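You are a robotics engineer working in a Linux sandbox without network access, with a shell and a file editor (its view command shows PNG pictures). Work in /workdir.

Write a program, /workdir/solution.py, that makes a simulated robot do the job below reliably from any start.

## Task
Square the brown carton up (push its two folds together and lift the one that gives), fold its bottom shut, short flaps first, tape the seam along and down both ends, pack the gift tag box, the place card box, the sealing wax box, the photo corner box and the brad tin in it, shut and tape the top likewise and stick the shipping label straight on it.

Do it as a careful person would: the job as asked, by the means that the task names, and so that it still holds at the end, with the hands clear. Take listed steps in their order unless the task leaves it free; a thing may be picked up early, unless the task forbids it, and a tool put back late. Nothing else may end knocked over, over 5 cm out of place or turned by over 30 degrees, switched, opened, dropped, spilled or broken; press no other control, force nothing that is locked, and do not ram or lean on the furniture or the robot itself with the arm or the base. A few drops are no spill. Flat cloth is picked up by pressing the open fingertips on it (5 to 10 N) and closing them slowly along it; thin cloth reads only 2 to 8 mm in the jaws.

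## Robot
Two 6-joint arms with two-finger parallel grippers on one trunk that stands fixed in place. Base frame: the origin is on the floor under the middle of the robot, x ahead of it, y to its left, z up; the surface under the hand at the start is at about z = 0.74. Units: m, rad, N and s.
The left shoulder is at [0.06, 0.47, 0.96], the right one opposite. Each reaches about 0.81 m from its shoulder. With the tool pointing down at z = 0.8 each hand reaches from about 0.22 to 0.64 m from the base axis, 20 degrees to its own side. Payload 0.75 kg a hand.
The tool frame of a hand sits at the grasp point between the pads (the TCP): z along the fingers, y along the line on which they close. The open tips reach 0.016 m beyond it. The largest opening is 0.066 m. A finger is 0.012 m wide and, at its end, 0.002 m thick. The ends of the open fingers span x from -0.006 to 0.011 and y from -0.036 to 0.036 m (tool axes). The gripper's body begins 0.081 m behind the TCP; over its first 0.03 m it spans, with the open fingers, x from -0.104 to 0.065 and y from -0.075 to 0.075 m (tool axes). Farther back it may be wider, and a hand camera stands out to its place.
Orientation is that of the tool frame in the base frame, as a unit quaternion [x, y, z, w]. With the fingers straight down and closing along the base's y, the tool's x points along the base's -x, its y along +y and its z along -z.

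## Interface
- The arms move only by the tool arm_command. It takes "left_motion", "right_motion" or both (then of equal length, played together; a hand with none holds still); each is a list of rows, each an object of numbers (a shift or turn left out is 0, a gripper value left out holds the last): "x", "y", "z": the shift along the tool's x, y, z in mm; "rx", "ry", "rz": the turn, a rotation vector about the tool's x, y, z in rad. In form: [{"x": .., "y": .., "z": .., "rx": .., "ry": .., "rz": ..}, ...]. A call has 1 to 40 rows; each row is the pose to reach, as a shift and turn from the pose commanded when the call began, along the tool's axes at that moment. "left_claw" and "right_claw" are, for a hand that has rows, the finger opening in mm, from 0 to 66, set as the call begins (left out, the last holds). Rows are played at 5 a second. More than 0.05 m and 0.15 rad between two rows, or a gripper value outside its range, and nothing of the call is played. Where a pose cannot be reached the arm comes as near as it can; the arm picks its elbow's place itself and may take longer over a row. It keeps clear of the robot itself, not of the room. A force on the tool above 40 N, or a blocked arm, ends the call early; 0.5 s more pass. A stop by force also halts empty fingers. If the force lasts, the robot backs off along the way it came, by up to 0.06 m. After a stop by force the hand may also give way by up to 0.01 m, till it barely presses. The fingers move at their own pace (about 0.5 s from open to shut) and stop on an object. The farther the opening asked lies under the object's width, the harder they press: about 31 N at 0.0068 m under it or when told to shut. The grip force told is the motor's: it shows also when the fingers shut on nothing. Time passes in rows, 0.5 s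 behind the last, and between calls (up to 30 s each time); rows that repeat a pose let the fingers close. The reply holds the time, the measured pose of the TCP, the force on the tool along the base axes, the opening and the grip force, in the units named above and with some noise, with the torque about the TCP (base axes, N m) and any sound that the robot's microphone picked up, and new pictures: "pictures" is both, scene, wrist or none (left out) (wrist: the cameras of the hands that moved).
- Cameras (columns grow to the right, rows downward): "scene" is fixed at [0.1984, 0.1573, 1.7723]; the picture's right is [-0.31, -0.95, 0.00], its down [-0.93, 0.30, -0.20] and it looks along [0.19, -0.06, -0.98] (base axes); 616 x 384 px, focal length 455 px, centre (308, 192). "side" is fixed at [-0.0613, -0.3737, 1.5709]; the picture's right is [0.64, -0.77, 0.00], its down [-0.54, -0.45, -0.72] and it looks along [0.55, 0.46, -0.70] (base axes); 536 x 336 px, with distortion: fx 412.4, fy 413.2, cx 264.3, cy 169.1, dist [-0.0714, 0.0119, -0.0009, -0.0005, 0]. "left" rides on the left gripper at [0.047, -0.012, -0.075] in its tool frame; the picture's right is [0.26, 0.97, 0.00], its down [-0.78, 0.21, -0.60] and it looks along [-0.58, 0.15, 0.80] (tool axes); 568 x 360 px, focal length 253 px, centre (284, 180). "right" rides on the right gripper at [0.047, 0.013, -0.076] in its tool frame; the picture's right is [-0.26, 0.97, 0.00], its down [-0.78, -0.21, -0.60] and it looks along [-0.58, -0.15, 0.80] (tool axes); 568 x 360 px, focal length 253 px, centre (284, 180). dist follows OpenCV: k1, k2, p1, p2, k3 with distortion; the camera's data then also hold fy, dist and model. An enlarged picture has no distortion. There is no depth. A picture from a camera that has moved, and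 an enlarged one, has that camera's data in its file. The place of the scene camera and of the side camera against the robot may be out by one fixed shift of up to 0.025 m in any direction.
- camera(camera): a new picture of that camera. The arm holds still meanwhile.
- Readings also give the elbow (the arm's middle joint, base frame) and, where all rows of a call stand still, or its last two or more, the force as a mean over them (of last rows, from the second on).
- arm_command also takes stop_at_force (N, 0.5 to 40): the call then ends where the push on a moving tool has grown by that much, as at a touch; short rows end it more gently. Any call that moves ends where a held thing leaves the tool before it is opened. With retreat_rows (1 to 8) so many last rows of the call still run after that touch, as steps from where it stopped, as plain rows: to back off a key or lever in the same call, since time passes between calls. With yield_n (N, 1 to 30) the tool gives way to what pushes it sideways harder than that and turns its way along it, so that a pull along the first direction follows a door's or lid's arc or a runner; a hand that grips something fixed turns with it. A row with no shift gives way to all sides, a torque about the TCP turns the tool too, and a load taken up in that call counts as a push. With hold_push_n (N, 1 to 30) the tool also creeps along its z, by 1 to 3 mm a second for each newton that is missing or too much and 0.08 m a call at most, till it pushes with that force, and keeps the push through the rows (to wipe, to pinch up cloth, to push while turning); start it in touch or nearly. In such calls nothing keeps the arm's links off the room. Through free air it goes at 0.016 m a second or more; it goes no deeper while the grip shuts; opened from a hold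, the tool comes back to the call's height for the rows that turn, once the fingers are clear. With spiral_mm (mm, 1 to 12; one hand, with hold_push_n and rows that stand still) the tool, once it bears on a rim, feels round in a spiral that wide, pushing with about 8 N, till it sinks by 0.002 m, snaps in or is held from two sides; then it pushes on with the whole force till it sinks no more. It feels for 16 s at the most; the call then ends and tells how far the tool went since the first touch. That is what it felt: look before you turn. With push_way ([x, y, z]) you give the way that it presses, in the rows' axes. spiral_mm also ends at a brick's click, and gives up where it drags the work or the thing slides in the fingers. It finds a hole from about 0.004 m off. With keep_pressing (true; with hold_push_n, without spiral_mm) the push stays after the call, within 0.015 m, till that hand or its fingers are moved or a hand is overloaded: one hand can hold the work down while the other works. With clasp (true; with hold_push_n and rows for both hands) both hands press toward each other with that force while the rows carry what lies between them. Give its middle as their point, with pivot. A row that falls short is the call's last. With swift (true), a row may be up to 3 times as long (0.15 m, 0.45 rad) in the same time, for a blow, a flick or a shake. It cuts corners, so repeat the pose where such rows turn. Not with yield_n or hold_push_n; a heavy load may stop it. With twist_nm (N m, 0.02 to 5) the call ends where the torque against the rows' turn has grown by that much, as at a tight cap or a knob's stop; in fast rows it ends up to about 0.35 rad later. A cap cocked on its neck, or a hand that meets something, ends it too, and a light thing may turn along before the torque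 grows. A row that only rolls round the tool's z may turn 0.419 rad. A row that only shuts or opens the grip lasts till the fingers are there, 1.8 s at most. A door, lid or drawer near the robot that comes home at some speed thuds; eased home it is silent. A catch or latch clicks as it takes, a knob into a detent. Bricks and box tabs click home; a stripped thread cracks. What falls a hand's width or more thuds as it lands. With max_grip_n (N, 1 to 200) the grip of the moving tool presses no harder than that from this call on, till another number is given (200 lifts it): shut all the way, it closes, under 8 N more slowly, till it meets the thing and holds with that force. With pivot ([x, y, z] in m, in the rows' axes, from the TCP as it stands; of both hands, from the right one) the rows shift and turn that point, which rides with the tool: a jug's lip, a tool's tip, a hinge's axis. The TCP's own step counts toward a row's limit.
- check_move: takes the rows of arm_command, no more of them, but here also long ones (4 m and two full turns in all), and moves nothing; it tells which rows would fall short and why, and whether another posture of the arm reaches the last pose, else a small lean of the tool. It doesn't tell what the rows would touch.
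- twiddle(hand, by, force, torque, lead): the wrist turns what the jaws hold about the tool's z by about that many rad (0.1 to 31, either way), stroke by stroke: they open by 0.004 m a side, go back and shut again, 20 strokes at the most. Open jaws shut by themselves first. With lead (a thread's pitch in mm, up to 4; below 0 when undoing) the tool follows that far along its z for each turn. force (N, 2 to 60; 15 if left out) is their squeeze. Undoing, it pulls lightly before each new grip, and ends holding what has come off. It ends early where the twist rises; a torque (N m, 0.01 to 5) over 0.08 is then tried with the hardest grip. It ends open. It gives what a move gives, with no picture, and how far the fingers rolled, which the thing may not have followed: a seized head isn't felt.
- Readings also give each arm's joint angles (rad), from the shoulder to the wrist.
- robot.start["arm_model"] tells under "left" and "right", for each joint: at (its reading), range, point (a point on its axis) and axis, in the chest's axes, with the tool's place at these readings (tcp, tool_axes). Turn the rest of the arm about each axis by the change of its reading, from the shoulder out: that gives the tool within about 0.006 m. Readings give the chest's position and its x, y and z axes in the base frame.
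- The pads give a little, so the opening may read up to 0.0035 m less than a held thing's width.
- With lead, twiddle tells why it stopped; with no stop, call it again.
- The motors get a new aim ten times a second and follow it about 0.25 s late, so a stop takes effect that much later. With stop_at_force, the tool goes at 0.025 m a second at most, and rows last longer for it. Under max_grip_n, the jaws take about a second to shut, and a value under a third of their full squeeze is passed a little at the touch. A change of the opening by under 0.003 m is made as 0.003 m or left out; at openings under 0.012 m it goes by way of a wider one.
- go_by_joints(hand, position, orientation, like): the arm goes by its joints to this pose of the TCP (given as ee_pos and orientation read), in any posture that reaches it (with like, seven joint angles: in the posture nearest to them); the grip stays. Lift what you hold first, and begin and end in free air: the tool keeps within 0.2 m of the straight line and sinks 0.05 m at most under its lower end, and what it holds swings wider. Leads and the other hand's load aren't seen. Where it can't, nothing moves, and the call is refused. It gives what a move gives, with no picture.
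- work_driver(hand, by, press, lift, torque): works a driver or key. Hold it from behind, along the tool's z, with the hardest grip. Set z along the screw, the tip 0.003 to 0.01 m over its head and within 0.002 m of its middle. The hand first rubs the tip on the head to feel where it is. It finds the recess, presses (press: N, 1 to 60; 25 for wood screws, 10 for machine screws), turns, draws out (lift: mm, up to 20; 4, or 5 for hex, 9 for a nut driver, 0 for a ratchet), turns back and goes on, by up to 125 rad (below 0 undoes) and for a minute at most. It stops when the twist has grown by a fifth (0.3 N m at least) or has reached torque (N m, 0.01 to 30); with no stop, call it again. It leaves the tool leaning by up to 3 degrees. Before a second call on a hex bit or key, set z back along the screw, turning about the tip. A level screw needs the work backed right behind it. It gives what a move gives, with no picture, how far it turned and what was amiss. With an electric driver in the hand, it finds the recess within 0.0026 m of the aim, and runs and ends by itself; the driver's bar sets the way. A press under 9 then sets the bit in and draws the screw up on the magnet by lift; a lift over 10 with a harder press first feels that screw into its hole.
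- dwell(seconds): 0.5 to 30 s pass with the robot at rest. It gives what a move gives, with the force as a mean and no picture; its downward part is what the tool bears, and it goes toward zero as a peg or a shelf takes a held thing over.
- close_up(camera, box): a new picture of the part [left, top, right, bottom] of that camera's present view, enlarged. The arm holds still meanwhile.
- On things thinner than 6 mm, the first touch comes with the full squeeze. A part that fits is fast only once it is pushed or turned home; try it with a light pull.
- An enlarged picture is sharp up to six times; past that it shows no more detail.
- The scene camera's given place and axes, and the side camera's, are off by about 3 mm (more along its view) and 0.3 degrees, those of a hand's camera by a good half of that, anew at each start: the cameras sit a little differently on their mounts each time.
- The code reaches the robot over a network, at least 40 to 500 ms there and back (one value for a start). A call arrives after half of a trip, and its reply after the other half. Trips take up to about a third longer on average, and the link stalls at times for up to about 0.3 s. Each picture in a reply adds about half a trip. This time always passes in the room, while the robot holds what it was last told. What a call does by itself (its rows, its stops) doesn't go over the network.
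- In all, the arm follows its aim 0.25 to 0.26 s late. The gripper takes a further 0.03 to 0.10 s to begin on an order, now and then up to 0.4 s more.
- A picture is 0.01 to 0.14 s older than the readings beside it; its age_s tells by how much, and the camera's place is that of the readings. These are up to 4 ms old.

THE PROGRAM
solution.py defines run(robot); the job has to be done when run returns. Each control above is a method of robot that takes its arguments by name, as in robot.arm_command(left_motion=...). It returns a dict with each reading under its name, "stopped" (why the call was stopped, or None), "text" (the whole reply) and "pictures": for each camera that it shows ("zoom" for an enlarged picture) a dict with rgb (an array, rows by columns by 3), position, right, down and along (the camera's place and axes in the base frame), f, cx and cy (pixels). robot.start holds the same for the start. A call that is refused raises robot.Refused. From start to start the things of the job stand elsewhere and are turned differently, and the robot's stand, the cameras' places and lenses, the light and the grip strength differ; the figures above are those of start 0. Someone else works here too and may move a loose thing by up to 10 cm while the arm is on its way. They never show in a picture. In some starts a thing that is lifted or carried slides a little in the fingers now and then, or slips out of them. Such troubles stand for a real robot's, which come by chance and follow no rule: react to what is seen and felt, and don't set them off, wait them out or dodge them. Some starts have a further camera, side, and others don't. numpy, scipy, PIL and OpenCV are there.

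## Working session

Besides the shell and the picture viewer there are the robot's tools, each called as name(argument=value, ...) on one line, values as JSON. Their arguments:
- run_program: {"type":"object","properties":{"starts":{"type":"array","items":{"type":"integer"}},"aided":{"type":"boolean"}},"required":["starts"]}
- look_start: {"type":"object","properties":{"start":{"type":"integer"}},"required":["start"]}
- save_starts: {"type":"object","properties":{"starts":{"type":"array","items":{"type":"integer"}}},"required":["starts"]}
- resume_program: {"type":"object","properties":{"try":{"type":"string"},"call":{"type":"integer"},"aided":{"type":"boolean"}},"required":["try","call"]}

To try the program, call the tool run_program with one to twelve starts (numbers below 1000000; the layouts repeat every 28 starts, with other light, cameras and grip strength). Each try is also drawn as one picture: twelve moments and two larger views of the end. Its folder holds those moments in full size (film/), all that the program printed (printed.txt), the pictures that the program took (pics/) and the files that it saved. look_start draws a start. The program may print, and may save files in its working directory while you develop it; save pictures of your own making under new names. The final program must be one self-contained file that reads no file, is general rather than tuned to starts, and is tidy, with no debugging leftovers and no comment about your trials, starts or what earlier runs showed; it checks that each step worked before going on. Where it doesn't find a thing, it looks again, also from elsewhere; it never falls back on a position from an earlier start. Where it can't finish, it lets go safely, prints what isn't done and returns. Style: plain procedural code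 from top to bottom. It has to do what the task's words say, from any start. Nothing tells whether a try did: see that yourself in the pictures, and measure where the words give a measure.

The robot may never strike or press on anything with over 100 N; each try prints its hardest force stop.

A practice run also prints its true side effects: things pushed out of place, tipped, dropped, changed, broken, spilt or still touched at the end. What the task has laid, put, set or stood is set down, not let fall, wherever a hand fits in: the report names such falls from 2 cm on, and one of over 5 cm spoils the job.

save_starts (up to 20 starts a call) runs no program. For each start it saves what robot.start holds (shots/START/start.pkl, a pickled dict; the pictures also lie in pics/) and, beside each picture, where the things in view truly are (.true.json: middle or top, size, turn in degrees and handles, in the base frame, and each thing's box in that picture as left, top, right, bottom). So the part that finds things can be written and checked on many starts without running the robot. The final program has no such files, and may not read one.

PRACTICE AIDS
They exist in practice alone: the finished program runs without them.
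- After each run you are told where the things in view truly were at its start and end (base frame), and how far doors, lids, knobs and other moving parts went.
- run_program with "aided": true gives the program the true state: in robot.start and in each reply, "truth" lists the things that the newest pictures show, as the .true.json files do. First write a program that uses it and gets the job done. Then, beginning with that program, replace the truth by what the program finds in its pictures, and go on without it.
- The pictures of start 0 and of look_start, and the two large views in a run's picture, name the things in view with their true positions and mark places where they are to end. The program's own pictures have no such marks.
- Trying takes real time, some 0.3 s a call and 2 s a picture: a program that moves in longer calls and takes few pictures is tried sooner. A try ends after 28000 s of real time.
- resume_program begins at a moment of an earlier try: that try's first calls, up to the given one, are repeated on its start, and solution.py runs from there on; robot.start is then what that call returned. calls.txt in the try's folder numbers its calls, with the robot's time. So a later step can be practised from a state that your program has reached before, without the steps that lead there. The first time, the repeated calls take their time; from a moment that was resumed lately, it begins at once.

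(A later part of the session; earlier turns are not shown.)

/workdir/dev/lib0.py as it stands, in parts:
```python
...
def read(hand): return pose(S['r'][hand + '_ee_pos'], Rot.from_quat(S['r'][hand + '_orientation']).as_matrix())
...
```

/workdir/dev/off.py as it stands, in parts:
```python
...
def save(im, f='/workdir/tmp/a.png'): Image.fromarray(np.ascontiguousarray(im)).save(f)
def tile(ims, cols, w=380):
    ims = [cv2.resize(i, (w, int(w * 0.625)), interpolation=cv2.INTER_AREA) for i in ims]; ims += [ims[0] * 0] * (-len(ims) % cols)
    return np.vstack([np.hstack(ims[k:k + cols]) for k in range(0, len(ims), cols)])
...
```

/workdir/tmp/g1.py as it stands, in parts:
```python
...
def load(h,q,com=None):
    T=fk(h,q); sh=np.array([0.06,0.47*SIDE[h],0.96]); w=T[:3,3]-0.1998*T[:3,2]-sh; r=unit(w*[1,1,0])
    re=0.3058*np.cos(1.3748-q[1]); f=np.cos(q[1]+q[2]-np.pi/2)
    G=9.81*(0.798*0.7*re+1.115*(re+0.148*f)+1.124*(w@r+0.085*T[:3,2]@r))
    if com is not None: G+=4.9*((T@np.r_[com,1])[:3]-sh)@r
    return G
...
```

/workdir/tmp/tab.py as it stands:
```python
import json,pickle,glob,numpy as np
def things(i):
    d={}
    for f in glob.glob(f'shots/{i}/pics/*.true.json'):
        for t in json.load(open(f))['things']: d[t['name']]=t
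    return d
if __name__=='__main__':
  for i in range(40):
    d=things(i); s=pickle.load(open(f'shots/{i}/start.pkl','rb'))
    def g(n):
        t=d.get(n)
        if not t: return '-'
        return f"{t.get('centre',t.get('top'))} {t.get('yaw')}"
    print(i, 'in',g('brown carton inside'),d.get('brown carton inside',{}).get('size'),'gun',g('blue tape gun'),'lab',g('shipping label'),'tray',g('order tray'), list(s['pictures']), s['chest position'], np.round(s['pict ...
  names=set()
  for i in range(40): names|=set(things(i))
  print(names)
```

```bash
cd /workdir && cat dev/steps.py; grep -n "def clasp_pose" -A75 dev/lib.py | cut -c1-260
```

```text
from lib import *
def reyaw(c, th, c1, th1):
    def H(c, th, back=0.0, up=0.0):
        R = tool(th + 180, 45, 0)
        return shift(tip(c - 0.075 * azv(th - 90) + 0.075 * azv(th) + 0.04 * Z, R), -back * R[:, 2] + up * Z)
    swing(left=H(c, th, 0.03, 0.07), left_claw=40); go(left=H(c, th), step=0.015); settle('left'); claw(left=0, hold=3); rep('pinch', 'left')
    go(left=[H(c + (c1 - c) * t, th + (th1 - th) * t) for t in np.linspace(0, 1, 10)], step=0.01, turn=0.05); settle('left')
    claw(left=30); go(left=H(c1, th1, 0.03, 0.07), step=0.02)
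def longflaps(c, th):
    n = azv(th - 90)
    def at(d, z, tilt=48): return {h: tip(c + s * n * d + Z * z, tool(th - 65 + 90 * (1 + s), tilt, 0)) for h, s in SIDE.items()}
    def both(b, r=0.058, t=0.004):
        b *= D2R
        return at(0.075 - r * np.sin(b) + t * np.cos(b), r * np.cos(b) + t * np.sin(b))
    swing(**at(0.12, 0.12), left_claw=0, right_claw=0)
    go(**at(0.10, 0.058)); pair(both, range(0, 96, 5), step=0.01)
    pair(both, range(90, 19, -10), step=0.02)
    go(**{h: shift(aim(h), Z * 0.05 + SIDE[h] * Y * 0.04) for h in SIDE})
def pickgun(g, th, delta=4):
    u = -azv(g['yaw']); R = frame(-Z, u)
    W = pose(np.array(g['handles'][0]) - R @ [0.235, 0.033, 0], R)
    S['gun'] = gun_grip(delta, 0.18, 0.026); S['flip'] = True; K = inv(S['gun']); G = W @ K; p = G[:3, 3]
    swing(right=shift(G, Z * 0.08), right_claw=50); go(right=G, step=0.015); settle('right')
    claw(right=0, hold=4)
    def raised(gam, yaw=0, up=0):
        Rg = rot(Z, yaw * D2R) @ R @ rot(Y, gam * D2R)
        T = pose([0, 0, 0], Rg) @ K
        low = (Rg @ [-0.0125, 0, 0.029])[2]
        return pose(np.r_[p[:2], 0.739 + T[2, 3] - low + up], T[:3, :3])
    push('right', [0, 0, 3.0], [0, 0, 0], 'load')
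    go(right=[raised(a) for a in range(0, 61, 5)], step=0.015)
    push('right', [0, 0, 4.2], S['gun'][:3, :3] @ [0.133, 0.045, 0] + S['gun'][:3, 3], 'load')
    go(right=[raised(60, -15, 0.07)] + [raised(60 + 30 * min(1, 1.5 * t), -15 + (th - 255 - g['yaw']) * t, 0.09) for t in np.linspace(0, 1, 12)]); snap(p + Z * 0.2, 0.25); print('turned', gun_in_hand(), S['q']['right'])

def hold(c, th, s, z): return tip(c + s * azv(th) + z * Z, tool(th + 180, 45, 0))
def taping_q(T): return ik('right', T, True)
def swap(to):
    q = ik('right', pose(np.array([0.06, -0.47, 1.21]) + 0.42 * azv(22) + 0.1998 * azv(48), frame(azv(48), -Z)))
    q[3:] = 1.57, 0.45, -1.57
    for s in (1, -1) if to < 0 else (-1, 1): swing(right=q * [1, 1, 1, 1, s, 1])
def putgun(g, th):
    R = frame(-Z, -azv(g['yaw'])); W = pose(np.array(g['handles'][0]) - R @ [0.235, 0.033, 0], R)
    K = inv(S['gun']); p = (W @ K)[:3, 3]
    def raised(gam, yaw=0, up=0):
        Rg = rot(Z, yaw * D2R) @ R @ rot(Y, gam * D2R)
        T = pose([0, 0, 0], Rg) @ K
        low = (Rg @ [-0.0125, 0, 0.029])[2]
        return pose(np.r_[p[:2], 0.739 + T[2, 3] - low + up], T[:3, :3])
    way = [raised(60, -15, 0.07)] + [raised(60 + 30 * min(1, 1.5 * t), -15 + (th - 255 - g['yaw']) * t, 0.09) for t in np.linspace(0, 1, 12)]
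    q = best_q('right', raised(0))
    for T in [raised(a) for a in range(0, 61, 5)] + way: q = solve('right', T, q)
    print('end q', q)
    swap(1); swing(right=q); go(right=way[::-1]); go(right=raised(60, 0, 0.003), step=0.015)
    push('right', [0, 0, 3.0], [0, 0, 0], 'load')
    go(right=[raised(a) for a in range(60, -1, -5)], step=0.015)
    push('right', [0, 0, 0], [0, 0, 0], 'load'); claw(right=50); go(right=shift(aim('right'), 0.09 * Z))
def twotip(c, th, c1, th1, z):
    def H(c, th, gap, up=0): return {h: tip(np.r_[c[:2], z + up] + s * (0.1135 + gap) * azv(th), tool(-90 * s + 0.4 * (th - 90), 45, 0)) for h, s in SIDE.items()}
    swing(**H(c, th, 0.03, 0.1), left_claw=0, right_claw=0); go(**H(c, th, 0.02)); go(**H(c, th, -0.006), step=0.006)
    pair(H, [(c + (c1 - c) * t, th + (th1 - th) * t, -0.006) for t in np.linspace(0, 1, 12)], step=0.01); go(**H(c1, th1, 0.025), step=0.01); go(**H(c1, th1, 0.04, 0.1))
def flip(P, th, P1, th1, top):
    def H(P, th, t, gap=-0.008): return {h: clasp_pose(h, P, azv(th), rot(azv(th), t * D2R) @ azv(th - 90), 10, gap) for h in SIDE}
    swing(**H(P + 0.12 * Z, th, 0, 0.04), left_claw=46, right_claw=46); go(**H(P, th, 0, 0.02)); settle('left', 'right'); go(**H(P, th, 0), step=0.005)
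    A, B = np.r_[P[:2], top], np.r_[P1[:2], top]
    pair(H, [(A, th, 0)] + [(A + (B - A) * t / 90, th + (th1 - th) * t / 90, t) for t in range(5, 91, 5)], step=0.015); snap(B, 0.22)
    go(**H(P1, th1, 90), step=0.008); go(**H(P1, th1, 90, 0.025), step=0.008); go(**H(P1 + 0.13 * Z, th1, 90, 0.05)); snap(B, 0.22)
def body_of(name): 
    t = things()[name]; return np.array(t['centre']), t['yaw'], t['size']
def packone(name, c, th, L, W, base, off, tilt, fall):
    p, yaw, size = body_of(name); az = (yaw + 90 + 90) % 180 - 90; h = size[2]; w = min(size[:2])
    a, n = azv(th), azv(th - 90); grip = h - 0.012
    A = tip(np.r_[p[:2], 0.745 + grip] + off * azv(az), tool(az, tilt, 0))
    swing(left=shift(A, 0.08 * Z), left_claw=min(66, w * 1000 + 16)); go(left=A, step=0.015); settle('left'); claw(left=0, hold=3)
    B = lambda l, z: tip(np.r_[c[:2], z] + l * a + (W + off) * n, tool(th - 90, tilt, 0))
    go(left=shift(A, (0.94 - 0.745) * Z)); go(left=B(0, 0.945 + grip)); z = base + fall + grip
    go(left=[B(0, z + 0.03), B(L, z + 0.025), B(L, z)], step=0.015); settle('left'); snap(np.r_[c[:2], 0.85], 0.15); rep(name, 'left')
    claw(left=min(66, w * 1000 + 8)); go(left=[B(L, z + 0.02), B(0, z + 0.035), B(0, 0.96)], step=0.02)
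146:def clasp_pose(h, c, a, v, phi, gap, off=(0, 0)):
147-    "c tube centre, a long axis (to the left), v bottom->top axis; phi lean toward v; gap: distance off the wall"
148-    s = SIDE[h]; u = np.cross(v, a); p = phi * D2R
149-    R = frame(-s * a * np.cos(p) + v * np.sin(p), v * np.cos(p) + s * a * np.sin(p))
150-    corner = np.array([0.002 - 0.006 * np.clip(phi / 8, -1, 1), 0, 0.015])
151-    return pose(c + s * (0.1135 + gap) * a + off[0] * u + off[1] * v - R @ corner, R)
152-def flaps(tag='', end='bottom'):
153-    d = things(); c = d.get('brown carton', {})
154-    print(tag, {n.split()[2][0].upper(): t['now'] for n, t in d.items() if n.endswith(end + ' flap')}, 'wall', [t['now'] for n, t in d.items() if n.endswith(('left wall', 'right wall'))][:1], c.get('centre'), c.get('yaw'), c.get('tilt'), S['r']['clock'])
155-def azv(a): return np.array([np.cos(a * D2R), np.sin(a * D2R), 0])
156-def shift(T, d): return pose(T[:3, 3] + np.asarray(d, float), T[:3, :3])
157-def pair(f, args, **k):
158-    w = [f(*a) if isinstance(a, tuple) else f(a) for a in args]
159-    return go(**{h: [v[h] for v in w] for h in w[0]}, **k)
160-def carton():
161-    d = things(); t = d['brown carton']; n = azv(t['yaw'] + 90)
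162-    return np.array(t['centre']) + 0.0765 * n, t['yaw'] + 180
163-ROLLER = np.array([-0.194, -0.033, -0.010])
164-def gun_pose(p, th, lean):
165-    "tool pose with the roller's centre at p, travelling toward azimuth th, the handle leaning forward by lean"
166-    R = frame(azv(th - 90), Z * np.cos(lean * D2R) + azv(th) * np.sin(lean * D2R))
167-    return pose(np.asarray(p) - R @ S.get('roller', ROLLER), R)
168-def gunrep(tag):
169-    t = things().get('blue tape gun'); T = true('right')
170-    if t: print(tag, 'gun centre in tool', np.round(T[:3, :3].T @ (np.array(t['centre']) - T[:3, 3]) * 1000, 1), 'handle', np.round(T[:3, :3].T @ (np.array(t['handles'][0]) - T[:3, 3]) * 1000, 1), 'F', force('right'), 'w', S['r']['right_width'], S['r']['ri
171-    for n, t in things().items():
172-        if 'tape' in n and n != 'blue tape gun': print(n, {k: v for k, v in t.items() if k not in ('name', 'box')})
173-def gun_in_hand():
174-    t = things()['blue tape gun']; T = inv(true('right'))
175-    c, h = [T[:3, :3] @ np.array(p) + T[:3, 3] for p in (t['centre'], t['handles'][0])]
176-    u = unit((h - c) * [1, 0, 1]); R = np.c_[u, Y, np.cross(u, Y)]
177-    S['gun'] = pose(h - 0.235 * u - 0.033 * Y, R)
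178-    return np.round(S['gun'][:3, 3] * 1000), round(np.degrees(np.arctan2(-u[2], u[0])), 1), np.round((c - h)[1] * 1000, 1)
179-def gun_pose(p, th, lean):
180-    return pose(p, frame(azv(th - 90), Z * np.cos(lean * D2R) + azv(th) * np.sin(lean * D2R))) @ inv(S['gun'])
181-def gun_in_hand():
182-    t = things()['blue tape gun']; T = inv(true('right'))
183-    c, h = [T[:3, :3] @ np.array(p) + T[:3, 3] for p in (t['centre'], t['handles'][0])]
184-    v = unit(h - c); psi = np.arcsin(v[1]) + np.arctan2(17, 94); pitch = np.arctan2(-v[2], v[0])
185-    if S.get('flip'): psi = -np.arcsin(v[1]) + np.arctan2(17, 94); pitch = np.arctan2(-v[2], -v[0])
186-    R = (rot(Z, np.pi) if S.get('flip') else np.eye(3)) @ rot(Y, pitch) @ rot(Z, psi)
187-    S['gun'] = pose(h - R @ [0.235, 0.033, 0], R)
188-    return np.round(S['gun'][:3, 3] * 1000), round(float(np.degrees(pitch)), 1), round(float(np.degrees(psi)), 1)
189-STIFF = np.array([140, 160, 300, 30, 150, 20.])
190-def jac(h, q, p):
191-    f = lambda v: fk(h, v) @ np.r_[p, 1]
192-    return np.array([(f(q + 1e-5 * e) - f(q))[:3] / 1e-5 for e in np.eye(6)]).T
193-def command_for(h, q):
194-    S['play'][h] = np.clip(S['play'][h] + (q - S['q'][h]) / (0.25 * D2R), -1, 1); S['q'][h] = q
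195-    g = 0.3058 * np.cos(1.3748 - q[1])
196-    sag = np.array([-0.07, 0.8 + 3.0 * g, 0.45, 0.1, 0.05, -0.25]) * D2R
197-    fric = np.array([0.16, 0.94 + 1.55 * g, 0.48, 0.25, 0.3, 0.22]) * D2R
198-    extra = sum((jac(h, q, p).T @ F / STIFF for (hh, _), (p, F) in S.setdefault('push', {}).items() if hh == h), np.zeros(6))
199-    return fk(h, q - S['dq'][h] - sag + fric * S['play'][h] + S['bias'][h] + extra)
200-def push(h, F, p=(0, 0, 0.016), key=0): S.setdefault('push', {})[h, key] = (np.array(p, float), np.array(F, float))
201-def sync(*hands):
202-    for h in hands or SIDE: S['bias'][h] = np.zeros(6); hop(h, S['q'][h])
203-def gun_grip(delta=20, u=0.176, t=0.026):
204-    d = delta * D2R
205-    return inv(tip([u, 0.033, t], frame([-np.sin(d), 0, np.cos(d)], [-1, 0, 0])))
206-def roller(): return S['gun'][:3, 3]
207-def gunlook(tag, c, th, cam=None, half=0.12, update=False, cams=('side',)):
208-    snap(c if cam is None else cam, half, cams); old = S['gun']; g = gun_in_hand(); W = true('right') @ S['gun']; a = azv(th); n = azv(th - 90)
209-    print(tag, 'grip', g[1:], 'roller', np.round([(W[:3, 3] - c) @ v * 1000 for v in (a, n, Z)]), 'lean', round(np.degrees(np.arctan2(W[:3, 0] @ a, W[2, 0]))), 'skew', np.round(np.degrees([W[:3, 2] @ a, W[2, 2]])), 'w', round(S['r']['right_width']*1000,1),
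210-    if not update: S['gun'] = old
211-_play = play
212-def play(qs, hold=0, **opts):
213-    for k in range(3):
214-        r = _play(qs, hold, **opts)
215-        for h in qs: S['log'].append((h, joints(h), force(h), np.array(S['r'][h + '_ft_torque']), S['play'][h].copy(), S['q'][h].copy()))
216-        if not r['stopped'] or 'stop_at_force' in opts: break
217-        h0 = next(iter(qs)); i = int(np.argmin([sum(np.abs(v[i] - S['q'][h]).sum() for h, v in qs.items()) for i in range(len(qs[h0]))]))
218-        for h in qs: hop(h, qs[h][i])
219-        qs = {h: v[i:] for h, v in qs.items()}
220-    return r
221-def links(h,q):
```

```bash
cd /workdir && for r in 015 021 032 036; do echo "== $r"; grep -v '^import\|^from' runs/${r}_start5/solution.py | cut -c1-240; done
```

```text
== 015
def run(robot):
    restore(robot, '012_start5', 'down')
    c = [0.43, 0.05, 0.82]
    RL = tool(-90, 32, -90); RR = tool(90, 32, 90)
    go(right=tip([0.37, -0.185, 0.86], tool(90, 19, 0)), left=pose(aim('left')[:3,3]+[0,0,0.1], aim('left')[:3,:3]))
    swing(right=tip([0.37, -0.185, 0.86], RR), left=tip([0.37, 0.23, 0.86], RL))
    go(right=tip([0.37, -0.185, 0.77], RR), left=tip([0.40, 0.23, 0.77], RL))
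    go(left=tip([0.40, 0.23, 0.745], RL), right=tip([0.385, -0.18, 0.746], RR), step=0.008); rep('a')
    go(right=tip([0.385, -0.15, 0.746], RR), step=0.008); rep('a'); snap(c, 0.2); hinges()
    go(left=tip([0.40, 0.228, 0.742], RL), right=tip([0.385, -0.158, 0.746], RR), step=0.008)
    mark('down')
    for zl, zr in ((0.741, 0.744), (0.741, 0.746), (0.742, 0.748)):
        cy = things().get('brown carton', {'centre': [0.43, 0.11]})['centre']; y0 = cy[1] - 0.09; x = cy[0] - 0.02
        go(left=tip([x, 0.204 + y0, 0.75], RL), right=tip([x, -0.176 + y0, 0.765], RR), step=0.008)
        go(left=tip([x, 0.204 + y0, zl], RL), right=tip([x, -0.176 + y0, zr], RR), step=0.005)
        go(left=tip([x, 0.2 + y0, zl], RL), right=tip([x, -0.172 + y0, zr], RR), step=0.005); rep(f'touch {zr}'); snap(c, 0.2, ('right',))
        d = 0.017
        r = go(left=tip([x - 0.008, 0.2 + y0 - d, zl], RL), right=tip([x - 0.008, -0.172 + y0 + d, zr], RR), step=0.005); rep('push')
        r = go(right=tip([x - 0.008, -0.172 + y0 + d + 0.004, zr + 0.02], RR), step=0.003); rep('lift')
        snap(c, 0.2); hinges()
        if things()['brown carton left wall']['now'] > 3: break
        go(right=tip([x - 0.008, -0.172 + y0 + d, zr], RR), step=0.005)
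        go(left=tip([x, 0.206 + y0, 0.742], RL), right=tip([x, -0.178 + y0, zr], RR), step=0.005); snap(c, 0.2)
    finish()
== 021
def run(robot):
    restore(robot, '017_start5', '60')
    c = [0.43, 0.05, 0.82]
    RL = tool(-90, 32, -90); RR = tool(90, 32, 90)
    x = 0.415
    def yB(a): return np.interp(a, [60, 85], [0.0, -0.05])
    def C(a, dz=0.006): return np.array([x, yB(a) - 0.15 * np.cos(a * D2R), 0.7435 + 0.15 * np.sin(a * D2R) - dz])
    def look(tag):
        snap(c, 0.2); d = things(); print(tag, d['brown carton']['centre'], d['brown carton']['yaw'], [t['now'] for n, t in d.items() if n.endswith('left wall') or n.endswith('right wall')][:1], np.round((true('right') - aim('right'))[:3, 3
    aa = range(65, 96, 5)
    go(left=[tip([x - 0.01, yB(a) + 0.218, 0.742], RL) for a in aa], right=[tip(C(a), RR) for a in aa], step=0.01); look('95')
    go(left=[tip([x, 0.195, 0.76], RL), tip([x, 0.25, 0.85], RL), tip([x, 0.4, 0.9], RL)], step=0.02); d = look('left away')
    mark('95')
    a0 = 100
    for top in (120, 135, 150, 165):
        go(right=[tip(C(a, np.interp(a, [100, 130], [0.006, 0])), tool(90, np.interp(a, [100, 150], [32, 45]), 90)) for a in range(a0, top + 1, 5)], step=0.01); d = look(f'at {top}')
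        a0 = top + 5
        if top < 150: continue
        go(right=[tip(C(a, 0), tool(90, np.interp(a, [100, 150], [32, 45]), 90)) for a in range(top, 95, -5)] + [tip(C(95, -0.03), RR)], step=0.01); d = look(f'rel {top}')
        break
    mark('sq')
    finish()
== 032
def run(robot):
    restore(robot, '023_start5', 'clasp')
    c0 = np.array([0.453, 0.063, 0.8185]); cam = [0.43, 0.05, 0.88]
    def both(c, t, gap=-0.008, phi=10):
        return {h: clasp_pose(h, c - 0.007 * X * (gap < 0), Y, rot(Y, t * D2R) @ X, phi, gap, (0.035, 0)) for h in SIDE}
    def look(t):
        snap(cam, 0.2); d = things()['brown carton']; print(t, d['centre'], d['tilt'], d['yaw'], *[np.round((true(h) - aim(h))[:3, 3] * 1000) for h in SIDE]); return d
    c1 = np.array([0.43, 0.02, 0.90]); c2 = np.array([0.42, 0.02, 0.74 + 0.124])
    go(**both(c0, 0, 0.012, 35), step=0.005); go(**both(c0, 0, 0.012)); go(**both(c0, 0), step=0.005)
    w = [both(c0 + 0.04 * Z, 0)] + [both(c0 + 0.04 * Z + (c1 - c0 - 0.04 * Z) * min(1, t / 30), t) for t in range(5, 91, 5)]
    go(**{h: [v[h] for v in w] for h in SIDE}, step=0.015); look('turned')
    go(**both(c2, 90), step=0.008); look('down'); hinges()
    go(**both(c2, 90, 0.03), step=0.008); go(**both(c2 + 0.1 * Z, 90, 0.1)); snap(cam, 0.25); hinges()
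    mark('stand')
    finish()
== 036
def run(robot):
    restore(robot, '032_start5', 'stand')
    c = np.array([0.424, 0.022, 0.911]); cam = [0.43, 0.02, 0.92]
    def ends(y, z, w=0.066, th=90, c=c):
        a = azv(th); n = azv(th - 90)
        return {h: tip(c + s * a * (y + w / 2) + 0.02 * n + Z * z, tool(th - 90, 10, 0)) for h, s in SIDE.items()}
    swing(**ends(0.16, 0.10), left_claw=66, right_claw=66)
    go(**ends(0.135, 0.045)); snap(cam, 0.17); flaps('start')
    pair(ends, [(0.11 - 0.042 * np.sin(b * D2R) + 0.008 * np.cos(b * D2R), 0.042 * np.cos(b * D2R) + 0.004) for b in range(0, 131, 10)], step=0.008); snap(cam, 0.17); flaps('130')
    go(**ends(0.108 - 0.033, -0.025)); settle('left', 'right')
    claw(left=14, right=14); snap(cam, 0.17); flaps('14'); rep('')
    claw(left=8, right=8); snap(cam, 0.17); flaps('8'); rep('')
    claw(right=66); go(right=shift(aim('right'), Z * 0.12)); swing(right=pose([0.33, -0.3, 1.05], DOWN)); snap(cam, 0.17); flaps('rel')
    go(left=[ends(0.108 - 0.033, -0.024, th=t)['left'] for t in range(90, 136, 5)], step=0.01, turn=0.05); snap(cam, 0.2); flaps('yawed')
    claw(left=66); go(left=shift(aim('left'), Z * 0.12)); snap(cam, 0.2); flaps('rel')
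    mark('yawed')
    c, th = carton(); c[2] = 0.913; n = azv(th - 90); print(c, th)
    def both(b, r=0.058, t=0.004, tilt=48):
        b *= D2R
        return {h: tip(c + s * n * (0.075 - r * np.sin(b) + t * np.cos(b)) + Z * (r * np.cos(b) + t * np.sin(b)), tool(th - 60 + 90 * (1 + s), tilt, 0)) for h, s in SIDE.items()}
    swing(**{h: shift(T, Z * 0.07) for h, T in both(0, t=0.035).items()}, left_claw=0, right_claw=0)
    go(**both(0, t=0.035)); snap(cam, 0.2); flaps('start')
    pair(both, range(0, 46, 5), step=0.008); snap(cam, 0.2); flaps('45')
    pair(both, range(45, 91, 5), step=0.008); snap(cam, 0.2); flaps('90'); rep('')
    pair(both, range(90, 99, 4), step=0.008); snap(cam, 0.2); flaps('98'); rep('')
    pair(both, range(90, 19, -10), step=0.01); snap(cam, 0.2); flaps('rel')
    go(**{h: shift(aim(h), Z * 0.05 + SIDE[h] * Y * 0.04) for h in SIDE})
    swing(left=pose([0.35, 0.3, 1.05], DOWN), right=pose([0.33, -0.3, 1.0], DOWN))
    snap([0.45, -0.25, 0.77], 0.15)
    print(things().get('blue tape gun'))
    mark('long')
    finish()
```

```bash
cd /workdir && for r in 062 068 071 074 078 080 081 082 086 087; do echo "== $r"; grep -v '^import\|^from\|^def run\|finish()' runs/${r}_start5/solution.py | cut -c1-330; done
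```

```text
== 062
    restore(robot, '036_start5', 'yawed'); sync()
    c, th = carton(); c[2] = 0.913
    reyaw(c, th, np.array([0.42, -0.005, 0.913]), 142); snap(c, 0.2); print('reyaw', c, th, carton()); flaps()
    c, th = carton(); c[2] = 0.913
    longflaps(c, th)
    swing(left=pose([0.35, 0.3, 1.05], DOWN), right=pose([0.33, -0.3, 1.0], DOWN))
    snap([0.45, -0.1, 0.85], 0.3); g = things()['blue tape gun']; print('long', carton()); flaps()
    c, th = carton(); c[2] = 0.913
    mark('long')
    pickgun(g, th)
    mark('gun')
== 068
    restore(robot, '036_start5', 'yawed'); sync()
    c, th = carton(); c[2] = 0.913
    reyaw(c, th, np.array([0.38, -0.035, 0.913]), 139); snap(c, 0.2); print('reyaw', c, th, carton())
    c, th = carton(); c[2] = 0.913
    longflaps(c, th)
    swing(left=pose([0.35, 0.3, 1.05], DOWN), right=pose([0.33, -0.3, 1.0], DOWN))
    snap([0.45, -0.1, 0.85], 0.3); g = things()['blue tape gun']; print('long', carton())
    mark('long')
    c, th = carton(); c[2] = 0.9135
    swing(left=hold(c, th, 0.04, 0.09), left_claw=66); go(left=hold(c, th, 0.04, 0.04)); push('left', [0, 0, -1]); go(left=hold(c, th, 0.04, 0.002), step=0.01); push('left', [0, 0, -10]); go(left=hold(c, th, 0.04, 0.002), hold=2)
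    pickgun(g, th, 0)
    c, th = carton(); c[2] = 0.9135; a = azv(th); c -= 0.003 * a; cam = c - 0.12 * a - 0.02 * Z
    G = lambda s, z, lean: gun_pose(c + s * a + z * Z, th, lean)
    swap(-1); print(joints('right'))
    swing(right=taping_q(G(-0.18, 0.02, -15))); print(S['q']['right']); L = -58
    go(right=G(-0.15, -0.03, L)); gunlook('near', c, th, cam, update=True); flaps()
    go(right=G(-0.145, -0.075, L)); go(right=G(-0.135, -0.062, L), step=0.005); gunlook('near', c, th, cam); print(S['lag']['right'], loads('right', S['q']['right']))
    mark('held')
    for i, f in enumerate((3, 4, 5, 5, 5, 5)):
        push('right', f * a, roller()); go(right=G(-0.126, -0.058 + 0.01 * i, L), step=0.004); gunlook(f, c, th, cam, 0.08)
    mark('wall')
== 071
    restore(robot, '068_start5', 'wall')
    c, th = carton(); c[2] = 0.9135; a = azv(th); c -= 0.003 * a; cam = c - 0.10 * a - 0.01 * Z
    G = lambda s, z, lean: gun_pose(c + s * a + z * Z, th, lean)
    push('right', 4 * a, roller())
    go(right=G(-0.126, 0.035, -58), step=0.005)
    push('right', 0 * a, roller()); go(right=G(-0.11, 0.035, 5), step=0.01); gunlook('air', c, th, cam, 0.09, update=True)
    go(right=G(-0.11, 0.0125, 5), step=0.005)
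    push('right', -6 * Z, roller()); go(right=[G(-0.105, 0.0125, 5), G(-0.03, 0.0125, 5)], step=0.008); gunlook('top', c, th, cam, 0.12)
    push('left', 0 * Z); go(left=[hold(c, th, 0.04, 0.02), hold(c, th, 0.06, 0.1)]); swing(left=pose([0.35, 0.35, 1.05], DOWN))
    mark('free')
    go(right=G(0.06, 0.0125, 10), step=0.008); gunlook('end', c, th, c, 0.17, update=True)
    mark('end')
    push('right', -2 * Z, roller()); go(right=G(0.10, 0.0125, 50), step=0.008); gunlook('lean', c, th, c + 0.1 * a, 0.12, cams=('side', 'scene'))
    push('right', 0 * Z, roller())
    for s, z in ((0.126, 0.0), (0.122, -0.015), (0.118, -0.03), (0.114, -0.05)):
        go(right=G(s, z, 58), step=0.004); gunlook((s, z), c, th, c + 0.1 * a, 0.12, cams=('side', 'scene'))
    mark('far')
== 074
    restore(robot, '071_start5', 'end')
    c, th = carton(); c[2] = 0.9135; a = azv(th); n = azv(th - 90); c -= 0.003 * a; cam = c + 0.10 * a - 0.01 * Z
    G = lambda s, z, lean: gun_pose(c + s * a + z * Z, th, lean)
    push('right', -5 * Z, roller()); go(right=G(0.095, 0.0125, 20), step=0.008)
    H = lambda z: tip(c - 0.03 * a + 0.05 * n + z * Z, tool(-85, 45, 0))
    swing(left=shift(H(0.05), 0.04 * n), left_claw=0); go(left=H(0.02)); push('left', [0, 0, -1]); go(left=H(0.003), step=0.01); push('left', [0, 0, -12]); go(left=H(0.003), hold=2); rep('hold', 'left')
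    gunlook('held', c, th, c, 0.2, cams=('side', 'scene'))
    mark('held2')
    go(right=G(0.112, 0.0125, 25), step=0.004)
    push('right', 0 * Z, roller()); go(right=[G(0.13, 0.012, 35), G(0.133, -0.003, 58)], step=0.005); gunlook('round', c, th, cam, 0.08, cams=('scene',))
    go(right=G(0.126, -0.003, 62), step=0.003)
    for f, z in ((2, -0.004), (4, -0.01), (4.5, -0.03), (4.5, -0.055)):
        push('right', -f * a, roller()); go(right=G(0.126, z, 62), step=0.004); gunlook((f, z), c, th, cam, 0.08, cams=('scene',))
    mark('far')
    push('right', 0 * a, roller()); go(right=G(0.135, -0.055, 55), step=0.004)
    for s, z, l in ((0.14, -0.06, 40), (0.15, -0.065, 25), (0.17, -0.07, 10), (0.2, 0.0, 10), (0.15, 0.09, 10), (0.02, 0.09, 0)):
        go(right=G(s, z, l), step=0.008); gunlook((s, z, l), c, th, cam, 0.1, cams=('scene',))
== 078
    restore(robot, '074_start5', 'held2')
    c, th = carton(); c[2] = 0.9135; a = azv(th); n = azv(th - 90); c -= 0.003 * a; cam = c + 0.11 * a - 0.02 * Z
    G = lambda s, z, lean: gun_pose(c + s * a + z * Z, th, lean)
    go(right=G(0.112, 0.0125, 25), step=0.004); L = 64
    push('right', 0 * Z, roller()); go(right=[G(0.13, 0.012, 35), G(0.133, 0.0, L), G(0.128, 0.0, L)], step=0.005)
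    push('right', -3 * a, roller())
    go(right=[G(0.126, 0.0, L)] + [G(0.126 - 0.03 * t, -0.014 * t, L) for t in np.linspace(0.1, 1, 8)], step=0.01)
    gunlook('down', c, th, cam, 0.08, cams=('scene',)); print(S['gun'][:3, 3], gun_in_hand())
    push('right', 0 * a, roller()); go(right=G(0.14, -0.045, 50), step=0.006)
    go(right=[G(*v) for v in ((0.15, -0.05, 25), (0.17, -0.05, 10), (0.2, 0.0, 10), (0.15, 0.09, 10), (0.02, 0.09, 0))], step=0.012)
    gunlook('end', c, th, cam, 0.06, cams=('scene',))
== 080
    restore(robot, '076_start5', 'taped')
    c, th = carton(); c[2] = 0.9135
    push('left', 0 * Z); go(left=[shift(aim('left'), [0, 0, 0.02]), shift(aim('left'), [0, 0.05, 0.08])], step=0.015); swing(left=pose([0.35, 0.3, 1.05], DOWN))
    putgun({'yaw': 0, 'handles': [[0.352, -0.282, 0.769]]}, th); snap([0.45, -0.15, 0.8], 0.25); print(things().get('blue tape gun'))
    mark('back')
    twotip(c, th, np.array([0.39, 0.03, 0.9135]), 95, 0.88); snap(c, 0.22); c, th = carton(); print(c, th)
    mark('turned')
    flip(np.r_[c[:2], 0.864] - 0.03 * azv(th - 90), th, np.array([0.45, 0.04, 0.8165 + 0.03]), 90, 0.915); hinges()
    mark('f2')
== 081
    restore(robot, '080_start5', 'f2')
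    flip(np.array([0.461 - 0.033, 0.041, 0.851]), 91, np.array([0.46, 0.09, 0.824]), 90, 0.90); hinges()
    swing(right=pose([0.3, -0.35, 1.05], DOWN), left=pose([0.3, 0.55, 1.05], DOWN)); snap([0.45, 0.2, 0.8], 0.25, cams=('scene',))
    for n, t in things().items():
        if 'flap' not in n and 'wall' not in n: print(n, t['centre'] if 'centre' in t else t.get('top'), t.get('yaw'), t.get('size'))
    mark('up')
== 082
    restore(robot, '081_start5', 'up')
    c, th = np.array([0.4345, 0.089, 0.835]), 89; T0 = things()
    import steps
    steps.body_of = lambda n: (np.array(T0[n]['centre']), T0[n]['yaw'], T0[n]['size'])
    def tell(): 
        d = things(); print({n.split()[0]: (np.round((np.array(t['centre']) - [c[0], c[1], 0]) * 1000).tolist(), t['yaw'], t['tilt']) for n, t in d.items() if n.endswith(('box', 'tin')) and t['centre'][1] < 0.22}, d['brown carton']['centre'], d['brown carton']['yaw'])
    for name, L, W, base, off, tilt, fall in (('place card box', -0.031, 0.010, 0.748, 0.027, 18, 0.012), ('gift tag box', 0.030, 0.012, 0.748, 0.025, 18, 0.012), ('sealing wax box', 0, 0.003, 0.776, 0.028, 10, 0.006),
                                              ('photo corner box', 0, -0.022, 0.80, 0.02, 0, 0.005), ('brad tin', 0, 0.035, 0.80, 0.0, 0, 0.005)):
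        packone(name, c, th, L, W, base, off, tilt, fall); swing(left=pose([0.33, 0.45, 1.0], DOWN)); snap(c, 0.13, cams=('scene',)); tell()
    mark('packed')
    def ends(y, z, w=0.066):
        a = azv(th); n = azv(th - 90)
        return {h: tip(c + s * a * (y + w / 2) + 0.02 * n + Z * z, tool(th - 90, 10, 0)) for h, s in SIDE.items()}
    swing(**ends(0.16, 0.11), left_claw=66, right_claw=66)
    go(**ends(0.135, 0.045))
    pair(ends, [(0.11 - 0.042 * np.sin(b * D2R) + 0.008 * np.cos(b * D2R), 0.042 * np.cos(b * D2R) + 0.004) for b in range(0, 131, 10)], step=0.008)
    go(**ends(0.108 - 0.033, -0.025)); settle('left', 'right')
    claw(left=14, right=14); claw(left=8, right=8); snap(c, 0.17); flaps('8', 'top')
    claw(left=66, right=66); go(**ends(0.108 - 0.033, 0.11)); swing(right=pose([0.3, -0.35, 1.05], DOWN), left=pose([0.33, 0.45, 1.0], DOWN)); snap(c, 0.13, cams=('scene',)); flaps('rel', 'top'); tell()
    mark('creased')
== 086
    restore(robot, '080_start5', 'back')
    cc, th = np.array([0.3942, -0.0243, 0.9135]), 139
    c = np.array([0.414, -0.425, 0.815]); d = 0
    def G(c, d, tilt=70, roll=0, up=0, back=0): return tip(c - 0.048 * azv(d) + 0.022 * azv(d - 90) + up * Z - back * azv(d + 65), tool(d + 65, tilt, -90 + roll))
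    def look(tag, c, half=0.10):
        snap(c, half, cams=('side',)); t = things().get('shipping label'); print(tag, t and {k: v for k, v in t.items() if k not in ('name', 'box', 'size')}, carton()[0][:2], carton()[1])
    swing(right=G(c, d, up=0.1, back=0.05), right_claw=20); print(S['q']['right'])
    go(right=G(c, d, back=0.04), step=0.02); go(right=G(c, d), step=0.008); settle('right')
    claw(right=0, hold=3); go(right=[G(c, d, up=0.02), G(c + 0.02 * azv(d), d, up=0.06), G(c + 0.02 * azv(d), d, up=0.2)], step=0.01)
    d1 = th - 180; c1 = cc + 0.015 * azv(d1 - 90)
    swing(right=G(c1, d1, 65, 0, 0.1)); look('over', c1 + 0.05 * Z); print(S['q']['right'])
    go(right=G(c1, d1, 65, -25, 0.08)); look('roll', c1 + 0.05 * Z)
    mark('over')
    go(right=G(c1, d1, 65, -20, 0.045), step=0.008); look('45', c1)
    go(right=G(c1, d1, 65, -10, 0.025), step=0.005); look('25', c1)
    go(right=G(c1, d1, 65, 0, 0.008), step=0.005); look('8', c1)
    mark('laid')
    H = lambda z: tip(c1 + 0.025 * azv(d1) + 0.015 * azv(d1 + 90) + z * Z, tool(-75, 40, 0))
    swing(left=shift(H(0.06), [0, 0.04, 0]), left_claw=0); go(left=H(0.02)); push('left', [0, 0, -1]); go(left=H(0.003), step=0.01); push('left', [0, 0, -8]); go(left=H(0.003), hold=2); look('pressed', c1)
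    claw(right=12); look('open', c1)
    go(right=G(c1, d1, 65, 0, 0.012, 0.05), step=0.005); look('out', c1)
    mark('out')
== 087
    restore(robot, '086_start5', 'out')
    cc, th = np.array([0.3942, -0.025, 0.9135]), 138; c1 = np.array([0.385, -0.027, 0.9135]); a = azv(th); n = azv(th - 90)
    def look(tag, c, half=0.10):
        snap(c, half, cams=('side',)); t = things().get('shipping label'); print(tag, t and {k: v for k, v in t.items() if k not in ('name', 'box', 'size')}, carton()[0][:2], carton()[1])
    push('left', [0, 0, 0]); go(left=shift(aim('left'), 0.04 * Z), right=shift(aim('right'), 0.05 * Z)); go(left=shift(aim('left'), [-0.05, 0.12, 0])); look('free', c1)
    H = lambda z: tip(cc + 0.085 * a + 0.045 * n + z * Z, tool(-70, 45, 0))
    go(left=H(0.03)); push('left', [0, 0, -1]); go(left=H(0.003), step=0.01); push('left', [0, 0, -10]); go(left=H(0.003), hold=2)
    W = lambda l, w, z: tip(c1 + l * a + w * n + z * Z, tool(75, 35, 90))
    swing(right=W(0, 0.03, 0.04), right_claw=0); print(S['q']['right']); go(right=W(0, 0.03, 0.003), step=0.01); push('right', [0, 0, -5])
    way = [W(0, 0.03, 0.002)]
    for i, w in enumerate((0.03, 0.015, 0, -0.015, -0.03)): way += [W(-0.05 * (-1) ** i, w, 0.002), W(0.05 * (-1) ** i, w, 0.002)]
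    go(right=way[:5], step=0.015); look('half', c1); rep('', 'right'); go(right=way[5:], step=0.015); rep('', 'right')
    push('right', [0, 0, 0]); push('left', [0, 0, 0]); go(left=shift(aim('left'), 0.05 * Z), right=shift(aim('right'), 0.05 * Z)); go(left=shift(aim('left'), [0, 0.1, 0.05]), right=shift(aim('right'), [0, -0.15, 0.05])); look('done', c1)
    snap(c1, 0.08, cams=('scene',))
```

```bash
cd /workdir
python3 - <<'E'
exec(open('/workdir/dev/off.py').read())
ims=[]
for st in ('19','8'):
    d=pickle.load(open(f'runs/089_start{st}/data.pkl','rb')); ims+=[d[k]['rgb'] for k in ('scene','mat')]
save(tile(ims,2,616))
E
ls shots | head -40; ls shots/0 shots/0/pics
```

```text
0
1
10
11
12
13
14
15
16
17
18
19
2
20
21
22
23
24
25
26
27
28
29
3
30
31
32
33
34
35
36
37
38
39
4
5
6
7
8
9
shots/0:
pics
start.pkl

shots/0/pics:
000_left.json
000_left.png
000_left.true.json
000_right.json
000_right.png
000_right.true.json
000_scene.json
000_scene.png
000_scene.true.json
000_side.json
000_side.png
000_side.true.json
```

View /workdir/tmp/a.png

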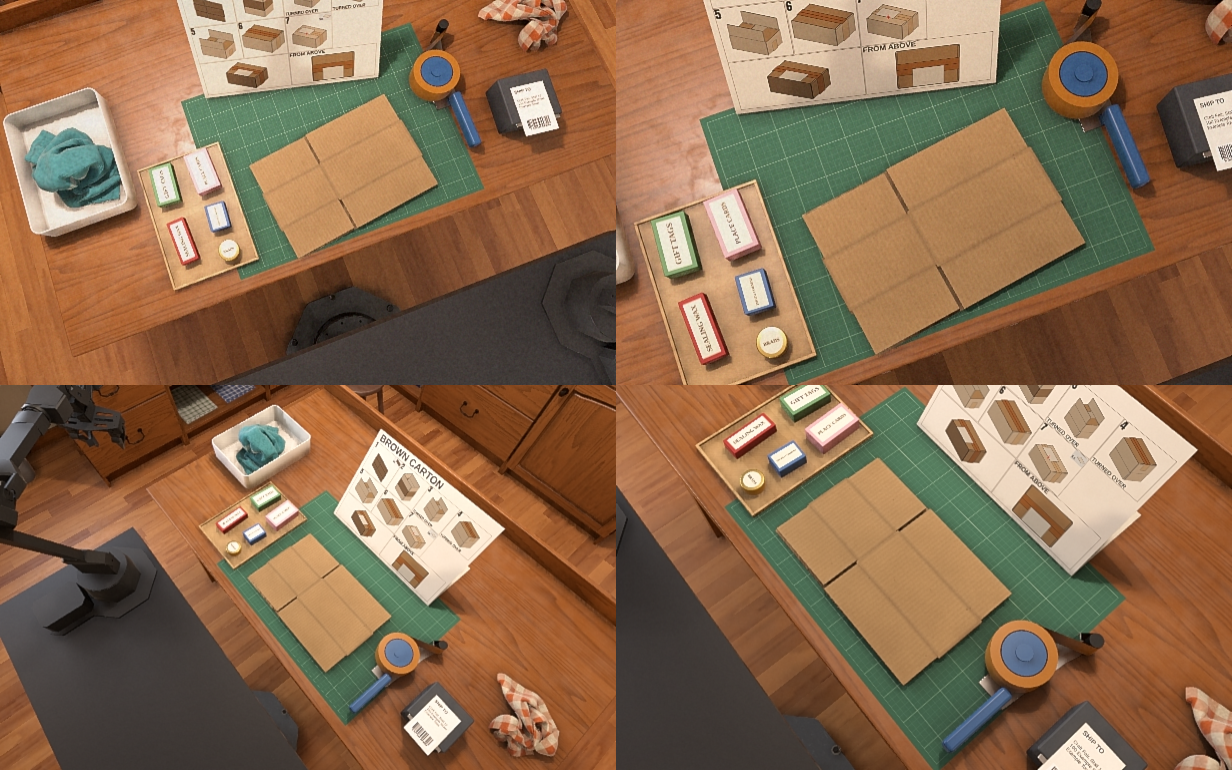

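```bash
cd /workdir && cat tmp/tab2.py | head -30; python3 tmp/tab2.py 2>&1 | head -45
```

```text
import sys; sys.path.insert(0,'tmp')
from tab import *
for i in range(30):
    d=things(i); s=pickle.load(open(f'shots/{i}/start.pkl','rb'))
    def g(n):
        t=d.get(n)
        if not t: return '      -       '
        c=t.get('centre',t.get('top')); return '%3d %4d %4d'%(c[0]*1000,c[1]*1000,t.get('yaw',0))
    sc=s['pictures']['scene']
    print('%2d'%i,'| in',g('brown carton inside'),'| gun',g('blue tape gun'),'| lab',g('shipping label'),'| tray',g('order tray'),'| sheet',g('carton leaflet'),'| cam',np.round(sc['position'],2),int(sc['f']),'S' if 'side' in s['pictures'] else '', s['chest position'][2])
print([ (n,t.get('size')) for i in range(40) for n,t in things(i).items() if n in('carton leaflet','label feeder')][:3])
 0 | in 349   89  -76 | gun 456 -211   -1 | lab 472 -360 -111 | tray 449  372  -94 | sheet       -        | cam [0.2  0.16 1.77] 454 S 0.9599
 1 | in 377   23  -77 | gun       -        | lab 352 -470  -78 | tray 434  286  -89 | sheet       -        | cam [0.22 0.06 1.77] 399 S 0.9601
 2 | in 371  145  -96 | gun       -        | lab 409 -375 -106 | tray       -        | sheet       -        | cam [0.01 0.16 2.08] 527 S 0.96
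 3 | in 343  118  -77 | gun       -        | lab 397 -362  -98 | tray 436  390  -89 | sheet       -        | cam [0.   0.13 2.09] 527 S 0.9599
 4 | in 406   57  -87 | gun       -        | lab 345 -457  -67 | tray 435  345  -90 | sheet       -        | cam [0.21 0.11 1.79] 399 S 0.96
 5 | in 388   90  -90 | gun 446 -265    0 | lab 414 -425  -90 | tray 435  345  -90 | sheet       -        | cam [-0.02  0.11  2.08] 527 S 0.9598
 6 | in 387    5  -76 | gun       -        | lab 439 -502  -94 | tray 493  280  -90 | sheet       -        | cam [ 0.34 -0.37  1.77] 308 S 0.96
 7 | in 381   52 -101 | gun       -        | lab 360 -463 -125 | tray 390  286  -90 | sheet       -        | cam [0.32 0.01 2.15] 467 S 0.96
 8 | in 438  190  -90 | gun 496 -164    0 | lab 464 -325  -90 | tray 485  445  -90 | sheet       -        | cam [ 0.2  -0.18  1.73] 356 S 0.9599
 9 | in 408   27  -93 | gun       -        | lab 456 -488 -110 | tray 493  290  -89 | sheet       -        | cam [0.23 0.03 1.79] 463 S 0.9598
10 | in 452  114  -87 | gun       -        | lab 566 -380 -105 | tray 527  379  -87 | sheet       -        | cam [ 0.27 -0.04  1.79] 489 S 0.96
11 | in 388   90  -90 | gun       -        | lab 369 -461  -60 | tray       -        | sheet       -        | cam [0.26 0.21 1.8 ] 279 S 0.9599
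12 | in 403   99 -105 | gun       -        | lab 341 -435 -102 | tray 434  327  -90 | sheet       -        | cam [0.24 0.01 1.79] 483 S 0.9601
13 | in 438   90  -90 | gun       -        | lab 464 -425  -90 | tray 485  345  -90 | sheet       -        | cam [ 0.19 -0.04  1.77] 508 S 0.96
14 | in 424  157  -83 | gun 418 -193   -6 | lab 448 -367 -113 | tray 435  395  -90 | sheet       -        | cam [0.16 0.27 1.74] 410 S 0.9598
15 | in 394  148  -90 | gun 413 -232    2 | lab 365 -387  -82 | tray 432  388  -91 | sheet       -        | cam [0.16 0.14 1.79] 477 S 0.9599
16 | in 431  160 -109 | gun 408 -209    6 | lab 396 -366  -87 | tray 431  389  -88 | sheet       -        | cam [0.22 0.04 1.78] 527 S 0.96
17 | in 451   74 -121 | gun 520 -252   15 | lab 474 -436  -90 | tray 482  334  -88 | sheet       -        | cam [ 0.57 -0.    1.8 ] 389 S 0.96
18 | in 380   85 -113 | gun       -        | lab 390 -417 -109 | tray 430  331   88 | sheet       -        | cam [0.18 0.1  1.77] 361 S 0.9603
19 | in 453  -33  -82 | gun       -        | lab 486 -547  -97 | tray 535  245  -90 | sheet       -        | cam [0.32 0.07 1.8 ] 459 S 0.9599
20 | in 438   51 -101 | gun 487 -289   -2 | lab 511 -458  -91 | tray       -        | sheet       -        | cam [0.2  0.16 1.97] 521 S 0.96
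21 | in 394  172  -69 | gun 519 -157    3 | lab 509 -352  -73 | tray 471  432  -87 | sheet       -        | cam [0.18 0.1  1.78] 464 S 0.96
22 | in 387   94  -93 | gun 415 -242    0 | lab 399 -458  -75 | tray 435  345  -90 | sheet       -        | cam [ 0.11 -0.17  2.14] 527 S 0.9602
23 | in 364   79  -82 | gun       -        | lab 357 -417  -86 | tray 435  345  -90 | sheet       -        | cam [0.17 0.04 1.78] 485 S 0.9599
24 | in 422  115  -91 | gun       -        | lab 437 -438  -72 | tray 480  343  -90 | sheet       -        | cam [ 0.25 -0.09  1.79] 485 S 0.96
25 | in 417  -29  -81 | gun       -        | lab 525 -532 -116 | tray 485  245  -90 | sheet       -        | cam [ 0.31 -0.42  1.76] 332 S 0.96
26 | in 362  122  -71 | gun 414 -199  -12 | lab 483 -405  -55 | tray 443  390  -91 | sheet       -        | cam [0.19 0.09 1.82] 451 S 0.96
27 | in 434   26  -91 | gun       -        | lab 493 -509  -73 | tray 482  288  -93 | sheet       -        | cam [ 0.62 -0.04  1.83] 437 S 0.9599
28 | in 349   89  -76 | gun       -        | lab 472 -360 -111 | tray 449  372  -94 | sheet       -        | cam [0.25 0.14 1.79] 434 S 0.96
29 | in 377   23  -77 | gun       -        | lab 352 -470  -78 | tray       -        | sheet       -        | cam [0.04 0.13 2.08] 527 S 0.9598
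[]
```

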